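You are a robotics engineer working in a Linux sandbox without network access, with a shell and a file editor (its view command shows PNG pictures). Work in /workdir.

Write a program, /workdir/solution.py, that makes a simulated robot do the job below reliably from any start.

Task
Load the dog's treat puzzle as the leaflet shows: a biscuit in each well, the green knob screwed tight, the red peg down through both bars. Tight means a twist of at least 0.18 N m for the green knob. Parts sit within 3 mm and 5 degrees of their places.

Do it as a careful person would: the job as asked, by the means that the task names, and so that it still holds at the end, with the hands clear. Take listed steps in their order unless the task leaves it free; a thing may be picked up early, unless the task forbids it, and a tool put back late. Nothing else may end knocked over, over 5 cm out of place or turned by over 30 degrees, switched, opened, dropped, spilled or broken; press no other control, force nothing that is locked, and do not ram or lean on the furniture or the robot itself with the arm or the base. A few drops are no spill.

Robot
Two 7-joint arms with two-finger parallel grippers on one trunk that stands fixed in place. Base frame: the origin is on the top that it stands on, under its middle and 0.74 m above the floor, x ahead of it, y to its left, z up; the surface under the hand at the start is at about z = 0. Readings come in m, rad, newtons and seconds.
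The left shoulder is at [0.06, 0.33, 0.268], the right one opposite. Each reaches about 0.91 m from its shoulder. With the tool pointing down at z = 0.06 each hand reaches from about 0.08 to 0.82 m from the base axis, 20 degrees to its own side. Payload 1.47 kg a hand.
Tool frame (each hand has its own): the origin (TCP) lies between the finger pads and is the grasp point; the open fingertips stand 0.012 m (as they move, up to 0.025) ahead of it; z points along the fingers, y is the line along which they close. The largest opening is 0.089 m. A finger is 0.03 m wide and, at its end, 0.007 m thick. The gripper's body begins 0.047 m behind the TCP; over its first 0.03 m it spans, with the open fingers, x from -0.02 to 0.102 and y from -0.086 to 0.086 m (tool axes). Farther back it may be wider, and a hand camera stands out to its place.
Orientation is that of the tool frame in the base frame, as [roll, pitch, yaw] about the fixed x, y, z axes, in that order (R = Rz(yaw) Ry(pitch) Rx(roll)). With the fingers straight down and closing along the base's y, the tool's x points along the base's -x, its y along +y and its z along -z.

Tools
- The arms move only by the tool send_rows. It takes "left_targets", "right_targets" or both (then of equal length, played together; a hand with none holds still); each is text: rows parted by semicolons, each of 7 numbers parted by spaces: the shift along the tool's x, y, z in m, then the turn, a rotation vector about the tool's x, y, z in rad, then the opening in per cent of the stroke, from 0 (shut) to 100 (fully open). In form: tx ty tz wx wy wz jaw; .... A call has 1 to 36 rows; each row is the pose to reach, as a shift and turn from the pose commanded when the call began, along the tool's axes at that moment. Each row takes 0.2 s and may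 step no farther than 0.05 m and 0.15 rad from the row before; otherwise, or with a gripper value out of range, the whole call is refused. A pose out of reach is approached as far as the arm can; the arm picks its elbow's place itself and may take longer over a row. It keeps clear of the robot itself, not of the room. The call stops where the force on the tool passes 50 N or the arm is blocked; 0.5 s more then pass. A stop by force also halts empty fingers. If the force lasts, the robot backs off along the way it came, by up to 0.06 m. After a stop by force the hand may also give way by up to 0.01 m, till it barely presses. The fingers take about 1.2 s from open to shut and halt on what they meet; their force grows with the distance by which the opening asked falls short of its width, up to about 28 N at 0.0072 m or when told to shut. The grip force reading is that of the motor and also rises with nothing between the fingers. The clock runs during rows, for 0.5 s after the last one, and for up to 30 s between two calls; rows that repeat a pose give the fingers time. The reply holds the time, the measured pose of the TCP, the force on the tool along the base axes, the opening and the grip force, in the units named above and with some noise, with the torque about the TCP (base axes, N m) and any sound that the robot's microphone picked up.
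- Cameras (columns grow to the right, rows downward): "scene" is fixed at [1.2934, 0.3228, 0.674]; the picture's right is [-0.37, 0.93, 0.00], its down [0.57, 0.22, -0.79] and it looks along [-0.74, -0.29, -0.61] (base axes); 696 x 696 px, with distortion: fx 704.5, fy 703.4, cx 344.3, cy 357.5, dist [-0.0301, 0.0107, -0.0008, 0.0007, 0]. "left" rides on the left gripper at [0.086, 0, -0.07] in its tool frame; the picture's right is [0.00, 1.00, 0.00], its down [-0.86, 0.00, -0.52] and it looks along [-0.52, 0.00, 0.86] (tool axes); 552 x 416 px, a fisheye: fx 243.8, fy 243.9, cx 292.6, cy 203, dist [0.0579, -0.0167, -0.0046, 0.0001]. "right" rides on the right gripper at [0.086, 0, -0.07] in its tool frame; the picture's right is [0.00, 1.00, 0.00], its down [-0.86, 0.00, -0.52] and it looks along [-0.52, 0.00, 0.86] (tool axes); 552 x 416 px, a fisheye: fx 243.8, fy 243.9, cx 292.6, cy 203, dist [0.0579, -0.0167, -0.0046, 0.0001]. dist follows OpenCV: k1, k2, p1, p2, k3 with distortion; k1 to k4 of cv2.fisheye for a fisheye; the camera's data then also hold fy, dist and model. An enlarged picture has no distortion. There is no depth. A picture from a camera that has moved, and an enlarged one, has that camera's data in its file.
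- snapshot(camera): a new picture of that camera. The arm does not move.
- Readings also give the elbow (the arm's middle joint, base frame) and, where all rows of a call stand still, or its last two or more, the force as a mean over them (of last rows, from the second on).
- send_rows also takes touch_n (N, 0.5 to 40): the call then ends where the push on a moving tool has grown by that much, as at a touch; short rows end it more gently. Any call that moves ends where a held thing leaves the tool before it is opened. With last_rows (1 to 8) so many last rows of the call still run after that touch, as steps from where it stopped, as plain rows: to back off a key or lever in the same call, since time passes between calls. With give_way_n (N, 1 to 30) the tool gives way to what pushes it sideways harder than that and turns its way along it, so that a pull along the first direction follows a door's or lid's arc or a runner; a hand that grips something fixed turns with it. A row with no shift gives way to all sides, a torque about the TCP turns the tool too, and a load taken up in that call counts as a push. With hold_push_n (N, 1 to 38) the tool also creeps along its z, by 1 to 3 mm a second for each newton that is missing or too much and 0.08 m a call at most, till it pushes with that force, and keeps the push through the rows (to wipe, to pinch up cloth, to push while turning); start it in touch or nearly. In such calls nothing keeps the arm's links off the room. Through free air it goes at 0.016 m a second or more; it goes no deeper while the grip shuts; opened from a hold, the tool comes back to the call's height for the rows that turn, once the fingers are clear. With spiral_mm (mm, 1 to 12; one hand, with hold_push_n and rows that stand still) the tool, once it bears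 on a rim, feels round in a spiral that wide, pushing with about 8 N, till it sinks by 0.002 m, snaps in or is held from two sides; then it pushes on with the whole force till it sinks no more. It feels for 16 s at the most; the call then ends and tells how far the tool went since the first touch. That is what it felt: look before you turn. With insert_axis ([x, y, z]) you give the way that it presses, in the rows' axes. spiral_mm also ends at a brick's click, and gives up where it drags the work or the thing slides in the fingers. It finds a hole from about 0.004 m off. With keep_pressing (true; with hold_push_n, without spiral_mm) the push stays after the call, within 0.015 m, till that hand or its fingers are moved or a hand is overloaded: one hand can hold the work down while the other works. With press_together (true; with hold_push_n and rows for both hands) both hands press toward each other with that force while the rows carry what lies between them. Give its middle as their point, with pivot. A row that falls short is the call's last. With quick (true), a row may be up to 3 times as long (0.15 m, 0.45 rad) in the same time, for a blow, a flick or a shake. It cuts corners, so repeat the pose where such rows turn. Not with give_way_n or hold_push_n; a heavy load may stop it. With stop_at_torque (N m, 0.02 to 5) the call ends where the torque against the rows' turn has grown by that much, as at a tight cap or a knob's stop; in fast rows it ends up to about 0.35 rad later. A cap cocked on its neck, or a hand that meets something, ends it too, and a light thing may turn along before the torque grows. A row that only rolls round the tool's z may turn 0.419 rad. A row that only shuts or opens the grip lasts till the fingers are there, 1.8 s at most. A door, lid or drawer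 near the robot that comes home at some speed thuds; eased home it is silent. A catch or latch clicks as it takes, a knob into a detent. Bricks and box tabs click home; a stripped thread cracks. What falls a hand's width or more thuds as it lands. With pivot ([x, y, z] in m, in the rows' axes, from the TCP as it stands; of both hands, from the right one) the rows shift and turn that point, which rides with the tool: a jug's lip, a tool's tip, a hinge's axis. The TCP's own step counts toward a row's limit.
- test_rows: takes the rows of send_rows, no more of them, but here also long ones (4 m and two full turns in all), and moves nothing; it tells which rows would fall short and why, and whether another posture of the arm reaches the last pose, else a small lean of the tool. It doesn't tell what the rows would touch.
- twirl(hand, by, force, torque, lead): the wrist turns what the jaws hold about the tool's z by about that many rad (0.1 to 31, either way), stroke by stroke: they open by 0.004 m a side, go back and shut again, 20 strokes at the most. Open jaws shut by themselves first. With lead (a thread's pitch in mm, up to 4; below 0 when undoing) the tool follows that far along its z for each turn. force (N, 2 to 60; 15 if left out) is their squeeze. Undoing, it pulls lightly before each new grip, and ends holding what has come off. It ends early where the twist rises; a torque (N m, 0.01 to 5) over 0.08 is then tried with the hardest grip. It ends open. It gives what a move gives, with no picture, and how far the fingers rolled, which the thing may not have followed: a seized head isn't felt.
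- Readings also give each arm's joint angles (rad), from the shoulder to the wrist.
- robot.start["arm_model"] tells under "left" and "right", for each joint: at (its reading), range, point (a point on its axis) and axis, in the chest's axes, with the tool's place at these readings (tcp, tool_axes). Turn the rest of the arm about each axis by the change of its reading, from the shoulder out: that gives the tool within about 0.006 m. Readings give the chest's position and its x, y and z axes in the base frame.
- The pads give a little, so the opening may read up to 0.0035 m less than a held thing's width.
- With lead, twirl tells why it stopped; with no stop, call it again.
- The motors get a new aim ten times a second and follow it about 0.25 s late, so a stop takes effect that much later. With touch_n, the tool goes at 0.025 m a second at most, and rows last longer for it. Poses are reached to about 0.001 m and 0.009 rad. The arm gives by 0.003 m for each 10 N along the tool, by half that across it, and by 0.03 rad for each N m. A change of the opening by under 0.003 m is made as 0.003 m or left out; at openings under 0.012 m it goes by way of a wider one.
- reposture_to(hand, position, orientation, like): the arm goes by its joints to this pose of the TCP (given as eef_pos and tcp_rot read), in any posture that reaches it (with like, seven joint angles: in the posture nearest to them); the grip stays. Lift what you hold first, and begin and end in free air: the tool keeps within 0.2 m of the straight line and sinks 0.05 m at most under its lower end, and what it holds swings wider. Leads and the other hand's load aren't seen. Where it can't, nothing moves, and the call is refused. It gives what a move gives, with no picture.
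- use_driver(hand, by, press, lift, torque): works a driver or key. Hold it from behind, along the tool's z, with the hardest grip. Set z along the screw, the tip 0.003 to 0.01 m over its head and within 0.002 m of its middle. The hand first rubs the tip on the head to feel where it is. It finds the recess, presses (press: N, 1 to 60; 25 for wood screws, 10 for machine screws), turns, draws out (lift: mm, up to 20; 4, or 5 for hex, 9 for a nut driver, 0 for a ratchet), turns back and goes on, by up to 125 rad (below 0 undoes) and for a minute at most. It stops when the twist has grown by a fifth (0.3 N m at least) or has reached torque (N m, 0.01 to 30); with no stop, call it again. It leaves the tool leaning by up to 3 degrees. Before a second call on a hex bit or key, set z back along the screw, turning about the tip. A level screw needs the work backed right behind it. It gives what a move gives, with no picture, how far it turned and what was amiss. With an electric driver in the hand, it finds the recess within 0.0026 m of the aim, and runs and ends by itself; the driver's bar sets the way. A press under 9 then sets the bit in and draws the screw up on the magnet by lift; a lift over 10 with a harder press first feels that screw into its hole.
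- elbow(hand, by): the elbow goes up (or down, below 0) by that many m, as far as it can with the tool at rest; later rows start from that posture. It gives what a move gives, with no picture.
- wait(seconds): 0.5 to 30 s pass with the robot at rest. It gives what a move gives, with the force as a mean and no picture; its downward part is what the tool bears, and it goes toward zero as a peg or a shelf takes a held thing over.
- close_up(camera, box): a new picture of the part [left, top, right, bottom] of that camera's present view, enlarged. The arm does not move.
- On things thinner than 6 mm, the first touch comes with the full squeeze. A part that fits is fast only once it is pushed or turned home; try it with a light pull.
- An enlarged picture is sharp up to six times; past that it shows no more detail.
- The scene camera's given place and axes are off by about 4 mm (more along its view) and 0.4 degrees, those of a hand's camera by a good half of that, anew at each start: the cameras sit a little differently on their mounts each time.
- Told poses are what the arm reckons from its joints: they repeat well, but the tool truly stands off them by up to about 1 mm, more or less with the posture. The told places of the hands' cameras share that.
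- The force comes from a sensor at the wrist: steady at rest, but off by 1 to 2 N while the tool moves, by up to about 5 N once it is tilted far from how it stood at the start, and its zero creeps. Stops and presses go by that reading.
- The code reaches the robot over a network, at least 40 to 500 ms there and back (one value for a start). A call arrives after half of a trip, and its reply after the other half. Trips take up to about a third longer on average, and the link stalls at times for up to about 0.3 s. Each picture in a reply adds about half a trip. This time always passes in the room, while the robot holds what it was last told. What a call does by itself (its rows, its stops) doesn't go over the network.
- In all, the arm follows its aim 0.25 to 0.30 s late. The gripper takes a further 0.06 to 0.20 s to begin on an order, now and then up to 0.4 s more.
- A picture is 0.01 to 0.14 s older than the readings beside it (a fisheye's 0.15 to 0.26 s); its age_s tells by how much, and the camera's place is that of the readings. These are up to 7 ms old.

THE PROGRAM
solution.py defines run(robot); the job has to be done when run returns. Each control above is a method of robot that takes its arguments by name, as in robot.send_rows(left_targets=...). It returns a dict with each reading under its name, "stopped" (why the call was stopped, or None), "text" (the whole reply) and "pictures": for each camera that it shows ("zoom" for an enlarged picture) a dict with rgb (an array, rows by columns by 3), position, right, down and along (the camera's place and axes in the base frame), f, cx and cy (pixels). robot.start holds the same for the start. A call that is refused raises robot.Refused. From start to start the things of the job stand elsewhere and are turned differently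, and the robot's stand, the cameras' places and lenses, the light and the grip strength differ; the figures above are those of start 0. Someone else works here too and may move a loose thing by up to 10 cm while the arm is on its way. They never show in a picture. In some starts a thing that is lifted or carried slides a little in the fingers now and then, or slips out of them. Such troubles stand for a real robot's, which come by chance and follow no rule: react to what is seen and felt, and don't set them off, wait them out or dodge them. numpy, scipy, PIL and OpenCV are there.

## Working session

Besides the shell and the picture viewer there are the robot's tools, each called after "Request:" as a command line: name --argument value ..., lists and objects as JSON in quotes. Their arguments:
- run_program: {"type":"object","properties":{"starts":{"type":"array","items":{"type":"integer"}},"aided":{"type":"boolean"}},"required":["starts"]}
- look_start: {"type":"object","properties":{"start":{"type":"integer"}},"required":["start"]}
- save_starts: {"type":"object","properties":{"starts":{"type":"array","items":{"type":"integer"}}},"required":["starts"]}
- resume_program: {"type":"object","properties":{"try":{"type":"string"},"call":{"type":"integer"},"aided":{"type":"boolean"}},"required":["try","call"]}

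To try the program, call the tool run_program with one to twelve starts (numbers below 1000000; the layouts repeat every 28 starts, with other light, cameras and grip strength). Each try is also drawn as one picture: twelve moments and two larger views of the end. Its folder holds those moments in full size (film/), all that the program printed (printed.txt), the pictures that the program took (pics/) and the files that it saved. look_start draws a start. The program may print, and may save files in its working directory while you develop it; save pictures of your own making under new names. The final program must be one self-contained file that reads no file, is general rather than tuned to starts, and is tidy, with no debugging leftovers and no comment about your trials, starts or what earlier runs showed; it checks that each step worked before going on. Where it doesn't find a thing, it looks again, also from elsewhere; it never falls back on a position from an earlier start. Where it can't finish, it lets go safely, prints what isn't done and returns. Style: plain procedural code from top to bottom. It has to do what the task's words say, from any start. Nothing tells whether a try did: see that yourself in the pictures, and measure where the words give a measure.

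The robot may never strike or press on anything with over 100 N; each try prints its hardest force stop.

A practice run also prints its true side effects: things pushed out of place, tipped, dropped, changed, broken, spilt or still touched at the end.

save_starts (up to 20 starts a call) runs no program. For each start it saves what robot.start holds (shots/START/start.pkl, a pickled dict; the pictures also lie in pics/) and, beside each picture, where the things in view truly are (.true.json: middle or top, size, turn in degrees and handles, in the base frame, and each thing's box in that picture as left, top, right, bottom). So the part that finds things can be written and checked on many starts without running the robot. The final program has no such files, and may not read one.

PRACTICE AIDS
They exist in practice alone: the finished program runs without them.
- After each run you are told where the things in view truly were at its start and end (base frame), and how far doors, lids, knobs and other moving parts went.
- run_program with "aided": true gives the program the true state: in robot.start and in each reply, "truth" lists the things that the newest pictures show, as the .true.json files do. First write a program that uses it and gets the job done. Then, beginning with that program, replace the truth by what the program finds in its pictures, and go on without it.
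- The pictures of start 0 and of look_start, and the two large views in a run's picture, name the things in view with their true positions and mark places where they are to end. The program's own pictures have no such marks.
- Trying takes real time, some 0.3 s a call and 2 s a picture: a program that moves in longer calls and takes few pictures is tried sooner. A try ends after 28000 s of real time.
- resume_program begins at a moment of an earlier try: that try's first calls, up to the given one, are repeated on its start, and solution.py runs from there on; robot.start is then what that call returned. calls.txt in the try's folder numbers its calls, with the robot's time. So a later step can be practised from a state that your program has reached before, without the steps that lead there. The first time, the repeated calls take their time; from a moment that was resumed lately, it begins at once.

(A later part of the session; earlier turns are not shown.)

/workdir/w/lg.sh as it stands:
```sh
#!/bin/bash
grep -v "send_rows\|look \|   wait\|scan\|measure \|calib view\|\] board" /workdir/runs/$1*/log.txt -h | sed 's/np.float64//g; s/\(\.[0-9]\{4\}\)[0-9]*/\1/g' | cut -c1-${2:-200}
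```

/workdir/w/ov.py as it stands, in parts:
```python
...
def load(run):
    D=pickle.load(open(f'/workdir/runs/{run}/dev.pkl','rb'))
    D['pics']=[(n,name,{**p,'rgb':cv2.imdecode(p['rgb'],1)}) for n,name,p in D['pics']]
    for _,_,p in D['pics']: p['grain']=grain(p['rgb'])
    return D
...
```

```bash
cd /workdir; w/lg.sh 017 330; cat runs/017_start1/printed.txt
```

```text
[0] [('base', -1), ('base', 1), ('blue bar', -1)] ['leaflet', 'base', 'board', 'yellow bar', 'knob', 'peg', 'blue bar', 'biscuit 4']
[6] locate biscuit 4 0.1460,0.0748,0.0136 y-33.7 t1.6 0.7394
[6] take biscuit 4 ((0.0030), '0.1510,0.0748,0.0331 y-0.0 t11.5', 0.04, (0.0426))
[9] still biscuit 4 0.1459,0.0747,0.0136 y-33.7 t1.6 0.1025 moved 0.0002
[15] locate biscuit 4 0.1460,0.0748,0.0136 y-33.7 t1.6 0.0000
[25] locate biscuit 4 0.1812,0.1267,0.0140 y-29.6 t1.3 0.6831
[25] take biscuit 4 ((0.0030), '0.1861,0.1259,0.0335 y-10.0 t11.5', 0.04, (0.0562))
[28] still biscuit 4 0.1817,0.1266,0.0130 y-29.5 t1.3 0.8099 moved 0.0011
[35] held biscuit 4 0.7916 slid [ 0.46 -0.39 -0.95] swung [0.026 0.042 0.008]
[37] still base 0.5803,0.0090,0.0381 y176.3 t0.0 1.0000 moved 0.0004
[37] line up biscuit 4 0.5075,0.0135,0.0860 y-3.5 t13.0 off 0.0015
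[44] still base 0.5805,0.0091,0.0373 y176.3 t0.0 1.0000 moved 0.0008
[46] well [((0.7909), (0.0021))]
[52] locate yellow bar 0.8551,-0.0231,0.0253 y-179.9 t0.2 1.0000
[52] take yellow bar None
[52] fetch yellow bar ((0.0031), '0.8285,-0.0231,0.0430 y0.1 t45.6', 0.06, (0.0139))
[55] still yellow bar 0.8554,-0.0226,0.0262 y-179.8 t0.2 1.0000 moved 0.0010
[61] held yellow bar 1.0000 slid [ 0.79 -0.05  0.36] swung [ 0.001 -0.     0.005]
[72] locate yellow bar 0.5494,0.2196,0.0119 y162.8 t0.3 0.9722
[72] take yellow bar (0.0, '0.5494,0.2195,0.0251 y-17.2 t0.3', 0.06, (0.0572))
[75] still yellow bar 0.5497,0.2201,0.0119 y162.8 t0.3 0.9889 moved 0.0006
[82] held yellow bar 1.0000 slid [ 0.39 -0.36  0.07] swung [-0.006 -0.003 -0.   ]
[84] still base 0.5803,0.0092,0.0378 y176.3 t0.0 0.9904 moved 0.0005
[84] line up yellow bar 0.5797,0.0088,0.0835 y-3.7 t0.4 off 0.0016
[96] locate yellow bar 0.5802,0.0088,0.0697 y176.1 t0.2 0.9942
[98] still base 0.5802,0.0087,0.0384 y176.3 t0.0 0.9598 moved 0.0008
[98] seated yellow bar 0.0000,-0.0000,-0.0007 y-0.2 t0.2
[104] locate knob 0.3553,-0.0315,0.0311 y-0.3 t0.8 0.6471
[104] take knob ((7.1054e-19), '0.3553,-0.0315,0.0395 y-0.0 t0.0', 0.048, (0.0372))
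[107] still knob 0.3553,-0.0317,0.0312 y0.1 t0.8 0.8551 moved 0.0002
[114] held knob 0.8186 slid [ 0.33  0.2  -0.3 ] swung [ 0.007  0.011 -0.   ]
[116] still base 0.5804,0.0090,0.0379 y176.3 t0.0 1.0000 moved 0.0006
[116] line up knob 0.5804,0.0092,0.1030 y-3.4 t0.1 off 0.0009
[121] knob left 0.0083
[122]    twirl {'hand': 'left', 'by': 31, 'force': 20, 'torque': 0.3, 'lead': 1.25} n1 560.0000 [0.5802, 0.0094, 0.1078] [-3.131, 0.005, 2.377] F [0.0, -0.1, -0.3] gap 0.0508 0.0000 J7 -2.9950  111.7s
[122] clock: 560.0
left_eef_pos: [0.5802, 0.0094, 0.1078]
left_tcp_rot: [-3.131, 0.005, 2.377]
left_contact_force: [0.0, -0.1, -0.3]
left_mean force: [-0.05, -0.12, -0.18]
left_moment: [0.01, -0.01, -0.01]
left_finger_gap: 0.0508
left_gripper_force: 0.0
left_joint angles: [-0.08, 0.787, 0.852, 1.541, -0.627, 1.103, -2.995]
left_elbow: [0.294, 0.309, 0.4511]
right_eef_pos: [0.1206, -0.5799, 0.4195]
right_tcp_rot: [-3.138, 0.0, 2.34]
right_contact_force: [-0.1, 0.0, 0.1]
right_mean force: [-0.14, 0.04, 0.11]
right_moment: [0.01, -0.04, 0.02]
right_finger_gap: 0.0888
right_gripper_force: 0.0
right_join ['stopped', 'text', 'clock', 'chest position', 'chest axes', 'fingers rolled', 'strokes', 'truth', 'pictures']
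[123]    twirl {'hand': 'left', 'by': 31, 'force': 20, 'torque': 0.3, 'lead': 1.25} n1 624.4000 [0.5799, 0.0095, 0.1046] [-3.133, 0.004, 2.537] F [0.4, -0.4, -0.3] gap 0.0508 0.0000 J7 -2.8710  116.3s
[123] clock: 624.4
left_eef_pos: [0.5799, 0.0095, 0.1046]
left_tcp_rot: [-3.133, 0.004, 2.537]
left_contact_force: [0.4, -0.4, -0.3]
left_mean force: [0.11, 0.0, -0.16]
left_moment: [0.04, 0.04, -0.01]
left_finger_gap: 0.0508
left_gripper_force: 0.0
left_joint angles: [-0.023, 0.747, 0.757, 1.552, -0.552, 1.066, -2.871]
left_elbow: [0.2879, 0.2989, 0.4571]
right_eef_pos: [0.1206, -0.5799, 0.4195]
right_tcp_rot: [-3.138, 0.0, 2.34]
right_contact_force: [-0.2, -0.1, 0.1]
right_mean force: [-0.11, -0.03, 0.12]
right_moment: [0.03, -0.05, 0.03]
right_finger_gap: 0.0888
right_gripper_force: 0.1
right_joi ['stopped', 'text', 'clock', 'chest position', 'chest axes', 'fingers rolled', 'strokes', 'truth', 'pictures']
[124]    twirl {'hand': 'left', 'by': 31, 'force': 20, 'torque': 0.3, 'lead': 1.25} n1 650.3000 [0.5799, 0.009, 0.1039] [-3.14, -0.009, -2.66] F [-0.1, -0.1, 0.2] gap 0.0505 0.2000 J7 -1.8760 the twist at the wrist rose to the torque asked for 47.5s
[124] clock: 650.3
left_eef_pos: [0.5799, 0.009, 0.1039]
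left_tcp_rot: [-3.14, -0.009, -2.66]
left_contact_force: [-0.1, -0.1, 0.2]
left_mean force: [0.2, -0.08, -0.07]
left_moment: [0.01, -0.03, -0.01]
left_finger_gap: 0.0505
left_gripper_force: 0.2
left_joint angles: [0.119, 0.677, 0.559, 1.557, -0.389, 1.023, -1.876]
left_elbow: [0.274, 0.2759, 0.4678]
right_eef_pos: [0.1206, -0.5799, 0.4195]
right_tcp_rot: [-3.138, 0.0, 2.34]
right_contact_force: [-0.1, 0.1, 0.2]
right_mean force: [-0.14, 0.0, 0.15]
right_moment: [0.01, -0.05, 0.03]
right_finger_gap: 0.0888
right_gripper_force: 0.1
right_joint a ['stopped', 'text', 'clock', 'chest position', 'chest axes', 'fingers rolled', 'strokes', 'truth', 'pictures']
[132] locate knob 0.5802,0.0089,0.0954 y-0.3 t1.4 0.8396
[134] still base 0.5799,0.0088,0.0381 y176.2 t0.0 1.0000 moved 0.0006
[134] seated knob -0.0003,-0.0002,0.0003 y-176.5 t1.4
[140] locate peg 0.2899,0.0439,0.0174 y74.2 t83.2 0.8791
[140] take peg (0.0, '0.2910,0.0512,0.0375 y81.0 t17.2', 0.034, (0.1106))
[143] still peg 0.2899,0.0434,0.0167 y74.2 t83.2 0.8645 moved 0.0009
[151] held peg 0.7918 slid [-1.58 -0.28  0.92] swung [0.004 0.003 0.009]
[153] still base 0.5815,0.0088,0.0390 y176.4 t0.0 0.9835 moved 0.0018
[153] line up peg 0.5267,0.0288,0.0932 y-61.6 t66.1 off 0.0031
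[159] peg left 0.0006
[167] locate peg 0.5336,0.0112,0.0805 y-0.4 t6.6 0.7587
[169] still base 0.5801,0.0089,0.0379 y176.2 t0.0 1.0000 moved 0.0018
[169] seated peg 0.0006,0.0007,-0.0004 y-176.6 t6.6
```

View /workdir/runs/017_start1/film.png

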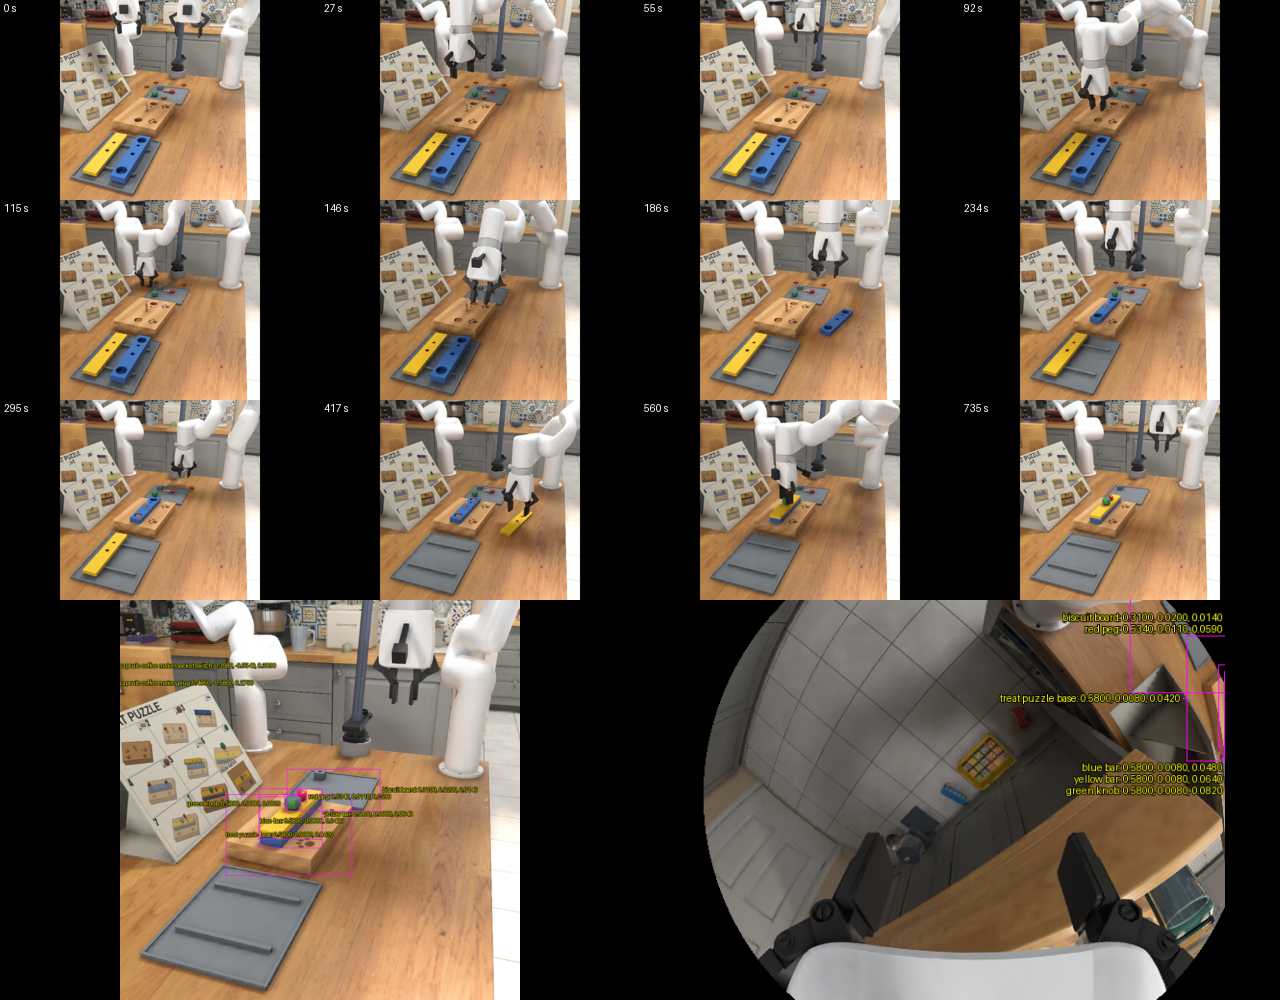

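```bash
cd /workdir; python3 - <<'E'
import pickle
D=pickle.load(open('/workdir/runs/017_start1/dev.pkl','rb'))
for i in (121,122,123):
    r=D['calls'][i][2]; print([l for l in r['text'].split('\n') if not l.startswith(('right_','left_e','left_j','chest','left_t'))], r['fingers rolled'], r['strokes']); print()
E
sed -n '/^\[116\] line/,/^\[121\]/p' runs/017_start1/log.txt | cut -c1-200; sed -n '/^\[125\]/,/^\[128\]/p' runs/017_start1/log.txt | cut -c1-200;  sed -n '/^\[143\] still/,/^\[163\]/p' runs/017_start1/log.txt | cut -c1-200; python3 w/ov.py 017_start1 knob,peg 0 999 0.6
```

```text
['clock: 560.0', 'left_contact_force: [0.0, -0.1, -0.3]', 'left_mean force: [-0.05, -0.12, -0.18]', 'left_moment: [0.01, -0.01, -0.01]', 'left_finger_gap: 0.0508', 'left_gripper_force: 0.0', 'fingers rolled: 19.548', 'strokes: 7'] 19.548 7

['clock: 624.4', 'left_contact_force: [0.4, -0.4, -0.3]', 'left_mean force: [0.11, 0.0, -0.16]', 'left_moment: [0.04, 0.04, -0.01]', 'left_finger_gap: 0.0508', 'left_gripper_force: 0.0', 'fingers rolled: 15.533', 'strokes: 6'] 15.533 6

['clock: 650.3', 'left_contact_force: [-0.1, -0.1, 0.2]', 'left_mean force: [0.2, -0.08, -0.07]', 'left_moment: [0.01, -0.03, -0.01]', 'left_finger_gap: 0.0505', 'left_gripper_force: 0.2', 'fingers rolled: 2.339', 'strokes: 3', 'stopped: the twist at the wrist rose to the torque asked for'] 2.339 3

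[116] line up knob 0.5804,0.0092,0.1030 y-3.4 t0.1 off 0.0009
[117]    send_rows {} n3 486.8000 [0.5796, 0.0095, 0.1201] [3.14, -0.002, -0.06] F [0.2, 0.4, -0.3] gap 0.0340 27.7000 J7 0.8830  2.4s
[118]    send_rows {} n3 488.3000 [0.5808, 0.0096, 0.12] [3.138, -0.002, -0.06] F [0.2, 0.2, -0.3] gap 0.0340 27.7000 J7 0.8800  2.0s
[119]    send_rows {} n3 489.9000 [0.5802, 0.0087, 0.1201] [-3.14, 0.011, -0.059] F [0.0, 0.1, 0.0] gap 0.0340 28.0000 J7 0.8760  2.3s
[120]    send_rows {} n3 491.4000 [0.5803, 0.0088, 0.1199] [-3.136, 0.002, -0.059] F [0.1, 0.0, 0.1] gap 0.0340 28.0000 J7 0.8810  1.9s
[121]    send_rows {'touch_n': 3} n17 494.1000 [0.5802, 0.0093, 0.1113] [3.14, 0.0, -0.059] F [0.3, -0.1, 0.1] gap 0.0340 28.3000 J7 0.8850 stopped in row 9 (left hand): the force on the tool changed 
[125]    send_rows {} n1 651.6000 [0.5799, 0.009, 0.1038] [-3.14, -0.009, -2.66] F [0.3, -0.1, 0.0] gap 0.0465 0.0000 J7 -1.8760  1.0s
[126]    send_rows {} n4 653.3000 [0.5796, 0.0096, 0.149] [-3.14, -0.009, -2.66] F [0.1, 0.0, -0.2] gap 0.0465 0.0000 J7 -1.8990  1.4s
[127]    send_rows {} n23 658.9000 [0.5449, 0.045, 0.1986] [3.14, -0.002, -0.003] F [0.4, -0.2, 0.3] gap 0.0465 0.1000 J7 0.5740  4.9s
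[128]    wait {'seconds': 0.8} n1 660.6000 [0.5449, 0.0451, 0.1983] [3.14, -0.002, -0.005] F [0.4, 0.2, 0.1] gap 0.0465 0.0000 J7 0.5710  1.8s
[143] still peg 0.2899,0.0434,0.0167 y74.2 t83.2 0.8645 moved 0.0009
[144]    send_rows {} n1 685.7000 [0.2909, 0.0509, 0.0724] [-3.136, 0.3, 1.419] F [0.3, 0.6, -0.5] gap 0.0343 0.0000 J7 1.6250  1.1s
[145]    send_rows {'touch_n': 4} n9 688.4000 [0.2914, 0.0502, 0.0367] [-3.136, 0.3, 1.417] F [0.2, 0.7, -0.5] gap 0.0343 0.0000 J7 1.4970  2.0s
[146]    send_rows {} n1 690.1000 [0.2915, 0.0502, 0.0368] [3.138, 0.295, 1.415] F [0.2, 0.6, -0.3] gap 0.0195 27.0000 J7 1.5040  1.6s
[147]    send_rows {} n5 692.0000 [0.2911, 0.0508, 0.0966] [3.138, 0.295, 1.417] F [0.1, 0.5, -1.0] gap 0.0195 26.9000 J7 1.6950  2.3s
[148]    send_rows {} n24 698.3000 [0.516, 0.0297, 0.1698] [2.897, -1.103, -0.841] F [0.4, 1.4, -3.2] gap 0.0195 27.2000 J7 -2.3340  8.1s
[149]    send_rows {} n2 699.6000 [0.5257, 0.029, 0.1495] [3.128, -1.161, -1.093] F [0.7, 1.3, -3.0] gap 0.0195 26.2000 J7 -2.5270  2.1s
[150]    wait {'seconds': 0.8} n1 701.2000 [0.5253, 0.0286, 0.1494] [3.126, -1.161, -1.091] F [0.9, 1.5, -3.0] gap 0.0195 26.4000 J7 -2.5270  2.0s
[151] look peg f 1305.8000
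[151] held peg 0.7918 slid [-1.58 -0.28  0.92] swung [0.004 0.003 0.009]
[152]    wait {'seconds': 0.8} n1 703.6000 [0.5253, 0.0286, 0.1494] [3.126, -1.161, -1.091] F [0.7, 1.4, -3.1] gap 0.0195 26.3000 J7 -2.5270  1.9s
[153] look base f 513.3000
[153] still base 0.5815,0.0088,0.0390 y176.4 t0.0 0.9835 moved 0.0018
[153] line up peg 0.5267,0.0288,0.0932 y-61.6 t66.1 off 0.0031
[154]    send_rows {} n3 705.8000 [0.5266, 0.0282, 0.1403] [3.109, -1.15, -1.067] F [0.5, 1.4, -3.0] gap 0.0195 26.8000 J7 -2.5310  2.1s
[155]    send_rows {} n3 707.3000 [0.5266, 0.0283, 0.1403] [3.109, -1.15, -1.067] F [0.5, 1.4, -3.2] gap 0.0195 26.2000 J7 -2.5310  1.7s
[156]    send_rows {} n3 708.8000 [0.5261, 0.0285, 0.1398] [3.119, -1.155, -1.082] F [0.4, 1.3, -3.0] gap 0.0195 27.3000 J7 -2.5410  1.8s
[157]    send_rows {} n3 710.2000 [0.5262, 0.0285, 0.1398] [3.119, -1.157, -1.082] F [0.7, 1.4, -3.3] gap 0.0195 26.9000 J7 -2.5410  1.7s
[158]    send_rows {'touch_n': 3} n24 716.0000 [0.5268, 0.0294, 0.105] [3.121, -1.157, -1.082] F [0.7, 1.5, -3.1] gap 0.0195 27.0000 J7 -2.6110  7.6s
[159]    send_rows {'touch_n': 3} n1 717.0000 [0.5268, 0.0294, 0.1038] [3.121, -1.157, -1.082] F [0.6, 1.4, -2.8] gap 0.0195 26.5000 J7 -2.6130  1.4s
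[159] peg left 0.0006
[160]    send_rows {} n1 718.5000 [0.5271, 0.0293, 0.1029] [3.121, -1.157, -1.084] F [0.8, 1.3, -3.0] gap 0.0264 0.0000 J7 -2.6150  1.7s
[161]    send_rows {} n3 720.1000 [0.5269, 0.0291, 0.148] [3.121, -1.156, -1.082] F [0.6, 1.2, -3.0] gap 0.0264 0.2000 J7 -2.5220  1.3s
[162]    send_rows {} n14 723.8000 [0.5007, 0.048, 0.1952] [-3.14, 0.0, 0.003] F [0.3, 0.2, -0.1] gap 0.0264 0.1000 J7 0.4870  3.0s
[163]    wait {'seconds': 0.8} n1 725.5000 [0.5007, 0.0476, 0.195] [-3.14, 0.0, 0.002] F [0.5, 0.2, -0.3] gap 0.0264 0.1000 J7 0.4850  1.2s
```

View /workdir/w/m.png

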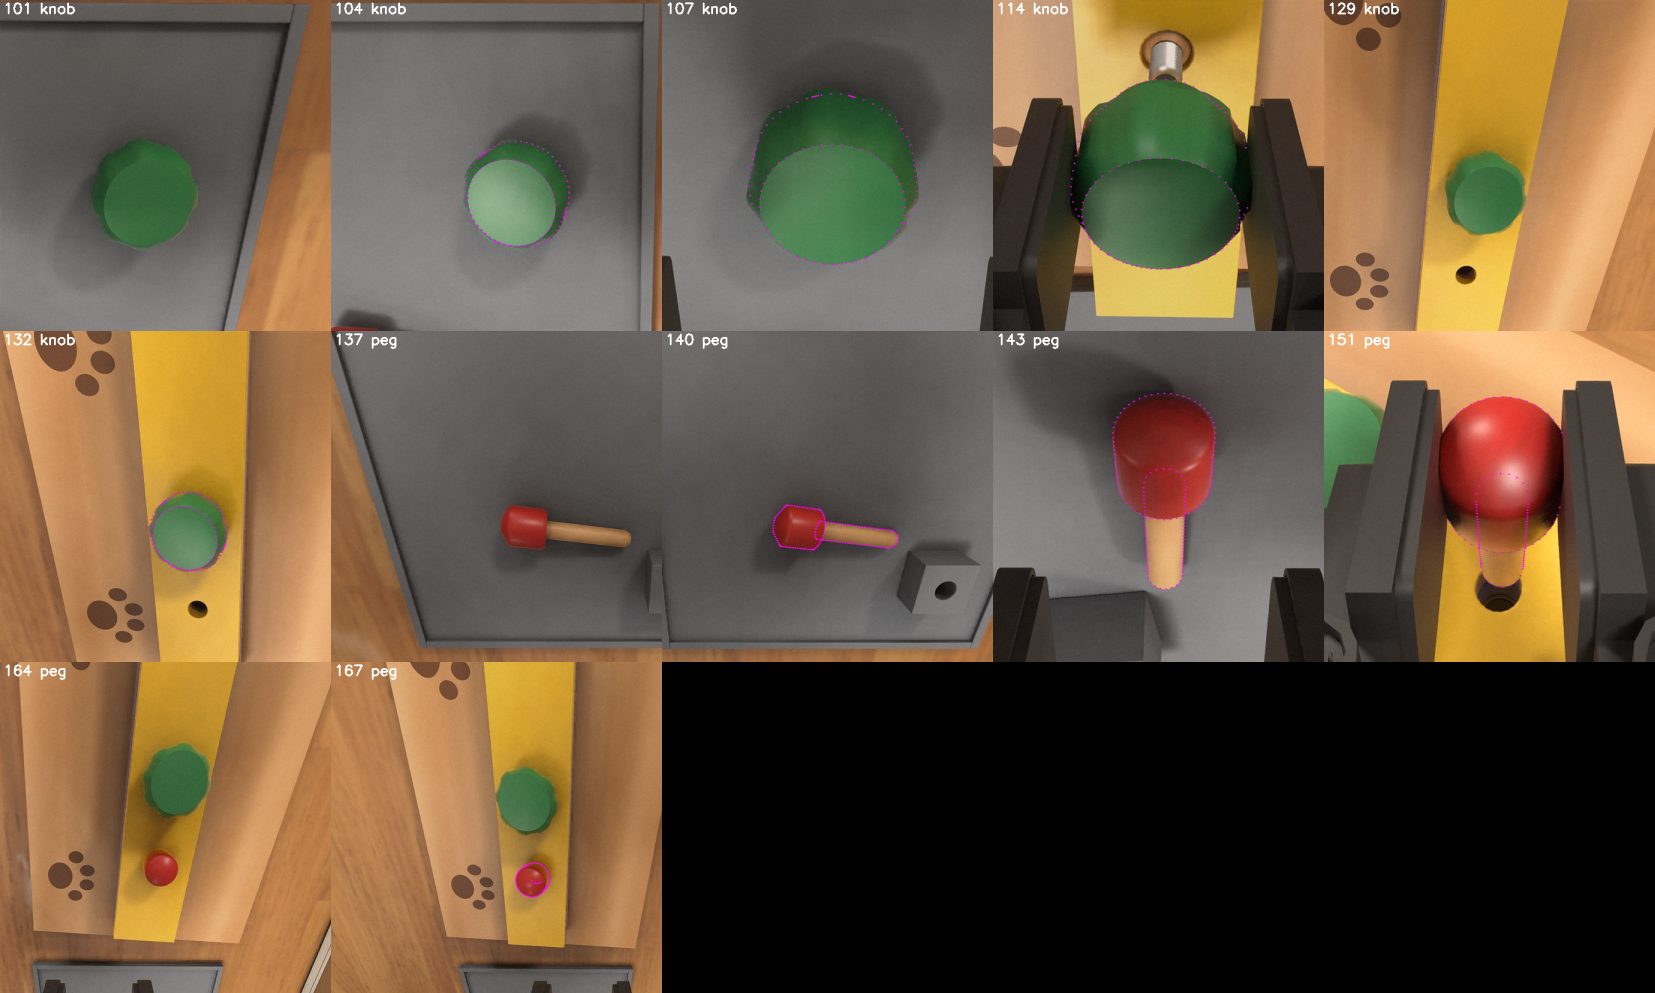

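```bash
cd /workdir
python3 - <<'E'
import json,glob
def f(t): return '%.0f,%.0f,%.0f/%.0f'%(*[1000*v for v in t['middle']],t.get('turn',t.get('turned',0)) or 0)
first=True
for s in list(range(0,15))+[43]+list(range(16,28)):
    T={}
    for fn in sorted(glob.glob(f'shots/{s}/pics/*.true.json')):
        J=json.load(open(fn)); J=J if isinstance(J,list) else J.get('things',J)
        for t in J:
            if first: print(t); first=False
            if 'middle' in t: T[(t['name'],tuple(t['middle']))]=t
    g=lambda n:' '.join(f(t) for k,t in T.items() if n in k[0])
    print(s,'B',g('puzzle base'),'b',g('blue'),'y',g('yellow'),'p',g('peg'),'k',g('knob'),'L',g('leaflet'),'|',' '.join('%.0f,%.0f,%.0f'%tuple(1000*v for v in t['middle']) for k,t in T.items() if 'dog bis' in k[0]))
E
grep "board\|leaflet" runs/016_start1/log.txt | cut -c1-150
```

```text
{'name': 'treat puzzle base', 'centre': [0.582, 0.007, 0.042], 'size': [0.24, 0.18, 0.084], 'yaw': 176.0, 'tilt': 0, 'foot_top_z': [0.0, 0.084], 'box': [157, 181, 254, 286]}
0 B  b  y  p  k  L  | 
1 B  b  y  p  k  L  | 
2 B  b  y  p  k  L  | 
3 B  b  y  p  k  L  | 
4 B  b  y  p  k  L  | 
5 B  b  y  p  k  L  | 
6 B  b  y  p  k  L  | 
7 B  b  y  p  k  L  | 
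8 B  b  y  p  k  L  | 
9 B  b  y  p  k  L  | 
10 B  b  y  p  k  L  | 
11 B  b  y  p  k  L  | 
12 B  b  y  p  k  L  | 
13 B  b  y  p  k  L  | 
14 B  b  y  p  k  L  | 
43 B  b  y  p  k  L  | 
16 B  b  y  p  k  L  | 
17 B  b  y  p  k  L  | 
18 B  b  y  p  k  L  | 
19 B  b  y  p  k  L  | 
20 B  b  y  p  k  L  | 
21 B  b  y  p  k  L  | 
22 B  b  y  p  k  L  | 
23 B  b  y  p  k  L  | 
24 B  b  y  p  k  L  | 
25 B  b  y  p  k  L  | 
26 B  b  y  p  k  L  | 
27 B  b  y  p  k  L  | 
[4] leaflet 0.5333,-0.2769,0.0000 y0.8 t0.0 0.8433
[22] scan board 0.3499 0.8266,0.0986,0.0090 y5.4 t0.0
[22] board 0.2976 0.3047 0.8276,0.0969,0.0090 y-174.2 t0.0
[22] scan board 0.3235 0.8746,0.1046,0.0090 y5.4 t0.0
[22] board 0.2269 0.2237 0.8726,0.1041,0.0090 y-83.7 t0.0
[24] scan board 0.7129 0.8306,0.0206,0.0090 y-0.2 t0.0
[24] board 0.7028 0.6924 0.8298,0.0220,0.0090 y0.2 t0.0
```

```bash
cd /workdir; cat > w/lay.py <<'E'
import json,glob
LAY={}
for s in list(range(0,15))+[43]+list(range(16,28)):
    T={}
    for fn in sorted(glob.glob(f'/workdir/shots/{s}/pics/*.true.json')):
        J=json.load(open(fn)); J=J if isinstance(J,list) else J.get('things',J)
        for t in J:
            if 'centre' in t: T[(t['name'],tuple(t['centre']))]=t
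    LAY[s]=list(T.values())
if __name__=='__main__':
    def f(t): return '%.0f,%.0f,%.0f/%.0f'%(*[1000*v for v in t['centre']],t.get('yaw',0) or 0)+('t%.0f'%t['tilt'] if t.get('tilt') else '')
    for s,T in LAY.items():
        g=lambda n:' '.join(f(t) for t in T if n in t['name'])
        print(s,'B',g('puzzle base'),'b',g('blue'),'y',g('yellow'),'p',g('peg'),'k',g('knob'),'L',g('leaflet'),'|',' '.join('%.0f,%.0f,%.0f'%tuple(1000*v for v in t['centre'])+('t%.0f'%t['tilt'] if t.get('tilt') else '') for t in T if 'dog bis' in t['name']))
    print([t for t in LAY[1] if 'board' in t['name']])
E
python3 w/lay.py
```

```text
0 B 582,7,42/176 b 855,65,24/180 y 834,-63,18/148t3 p 292,-33,14/166t83 k 340,-52,19/-165 L 543,-245,133/-179 | 279,-176,7 170,71,7 240,5,13 277,62,13
1 B 581,8,42/176 b 855,65,24/180 y 855,-25,20/180 p 286,22,14/170t83 k 355,-33,19/73 L 540,-269,133/-179 | 160,-92,7 146,74,7 240,-121,7 370,20,13
2 B 587,-9,42/-178 b 855,65,24/180 y 855,-25,20/180 p 269,-56,39/122 k 345,-40,19/180 L 632,-264,133/179 | 370,80,13 246,-125,7 123,29,7 370,20,13
3 B 570,20,42/180 b 838,69,24/180 y 822,-21,20/176 p 284,26,14/142t83 k 309,-44,19/94 L 575,-242,133/175 | 370,80,13 246,-178,7 151,195,7 370,20,13
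4 B 570,20,42/180 b 854,60,24/178 y 851,-30,20/178 p 245,22,14/-23t83 k 325,-61,19/-81 L 574,-259,133/-178 | 179,22,7 157,161,7 279,-194,7 283,37,13
5 B 576,3,42/179 b 860,70,24/178 y 857,-20,20/178 p 302,-46,14/-57t83 k 359,-31,19/-45 L 597,-245,133/-178 | 657,151,7 174,5,7 117,-4,7 260,49,13
6 B 580,-10,42/177 b 839,79,24/-3 y 858,-24,20/-179 p 277,22,14/51t83 k 312,-41,19/72 L 594,-237,133/175 | 229,1,13 310,80,13 287,-104,7 370,20,13
7 B 587,2,42/-175 b 855,65,24/180 y 855,-25,20/180 p 294,-58,14/-59t83 k 345,-40,19/180 L 551,-249,133/-178 | 168,141,7 139,91,7 142,-37,7 370,20,13
8 B 572,2,42/-179 b 848,52,24/-179 y 849,-68,18/148t2 p 284,26,14/-12t83 k 345,-40,19/180 L 575,-274,133/-179 | 105,14,7 292,-143,7 171,49,7 370,20,13
9 B 583,-10,42/-176 b 832,50,24/-7 y 832,-54,20/175 p 292,-22,14/-5t83 k 345,-40,19/180 L 648,-257,133/-177 | 243,91,13 270,-96,7 133,33,7 370,20,13
10 B 570,20,42/180 b 831,75,24/165 y 856,-25,20/-180 p 260,-35,39/180 k 345,-40,19/180 L 548,-273,133/170 | 370,80,13 603,145,7 123,61,7 370,20,13
11 B 572,1,42/-179 b 855,65,24/180 y 820,-37,20/172 p 292,-23,14/-7t83 k 345,-40,19/180 L 659,-256,133/-177 | 264,87,13 329,-145,7 280,256,7 250,23,13
12 B 581,8,42/177 b 860,64,24/178 y 856,-26,20/178 p 260,-35,39/180 k 311,-47,19/159 L 710,68,109/163t84 | 370,80,13 169,-134,7 139,67,7 374,-24,13
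13 B 579,7,42/-178 b 855,62,24/178 y 852,-28,20/178 p 271,25,14/129t83 k 309,-36,19/-113 L 587,-262,133/177 | 670,151,7 173,-47,7 144,116,7 370,20,13
14 B 570,20,42/180 b 855,65,24/180 y 814,-69,18/14t14 p 287,14,14/-180t83 k 345,-40,19/180 L 582,-248,133/177 | 173,217,7 661,147,7 286,-206,7 370,20,13
43 B 582,8,42/178 b 852,50,24/-178 y 855,-40,20/-178 p 260,-35,39/180 k 307,-36,19/20 L 593,-237,133/175 | 277,-127,7 228,10,13 148,19,7 265,72,13
16 B 573,10,42/-178 b 849,65,24/-177 y 854,-25,20/-177 p 260,-35,39/180 k 312,-30,19/30 L 629,-276,133/180 | 370,80,13 128,8,7 194,39,7 370,20,13
17 B 570,20,42/180 b 844,65,24/-172 y 835,-64,19/-10t2 p 260,-35,39/180 k 310,-45,19/139 L 693,-266,133/-180 | 370,80,13 345,-234,7 132,26,7 247,75,13
18 B 577,12,42/-179 b 841,52,24/-179 y 842,-38,20/-179 p 293,-18,14/-119t83 k 346,-24,19/93 L 623,-244,133/-177 | 355,-125,7 163,-87,7 159,7,7 370,20,13
19 B 570,20,42/180 b 853,53,24/174 y 844,-36,20/174 p 291,-48,14/139t83 k 345,-40,19/180 L 596,-240,133/-175 | 172,-155,7 144,-23,7 127,90,7 246,33,13
20 B 577,3,42/-179 b 855,65,24/180 y 855,-25,20/180 p 294,-47,14/32t83 k 345,-40,19/180 L 551,-247,133/179 | 639,137,7 357,-101,7 139,7,7 370,20,13
21 B 584,-6,42/-174 b 855,65,24/180 y 855,-25,20/180 p 260,-35,39/180 k 345,-40,19/180 L 592,-251,133/175 | 118,17,7 296,-196,7 330,-118,7 370,20,13
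22 B 589,-2,42/179 b 860,57,24/176 y 854,-33,20/176 p 298,-10,14/78t83 k 345,-40,19/180 L 571,-258,133/176 | 370,80,13 169,-118,7 237,46,13 370,20,13
23 B 581,6,42/178 b 859,68,24/178 y 828,-35,20/-7 p 260,-35,39/180 k 277,25,19/79 L 640,-255,133/-177 | 286,-197,7 144,-137,7 358,-181,7 370,20,13
24 B 575,-15,42/-177 b 847,56,24/178 y 844,-34,20/178 p 269,-67,14/-96t83 k 345,-40,19/180 L 615,-271,133/-180 | 154,109,7 171,-46,7 264,88,13 370,20,13
25 B 579,-5,42/-180 b 860,61,24/-180 y 854,-3,20/-179 p 260,-56,39/25 k 345,-40,19/180 L 657,-247,133/-175 | 370,80,13 244,51,13 328,-148,7 370,20,13
26 B 570,20,42/180 b 821,79,24/-25 y 855,-25,20/-180 p 273,-60,16/-31t79 k 345,-40,19/-180 L 565,-259,133/178 | 317,-209,7 310,80,13 154,-89,7 370,20,13
27 B 570,20,42/180 b 840,68,24/-178 y 833,-63,18/156t2 p 281,-3,14/31t83 k 290,-62,19/-147 L 564,-265,133/179 | 239,31,13 133,115,7 301,-127,7 370,20,13
[{'name': 'biscuit board', 'centre': [0.31, 0.02, 0.014], 'size': [0.2, 0.2, 0.028], 'yaw': 180.0, 'tilt': 0, 'foot_top_z': [0.0, 0.028], 'box': [290, 294, 452, 367]}]
```

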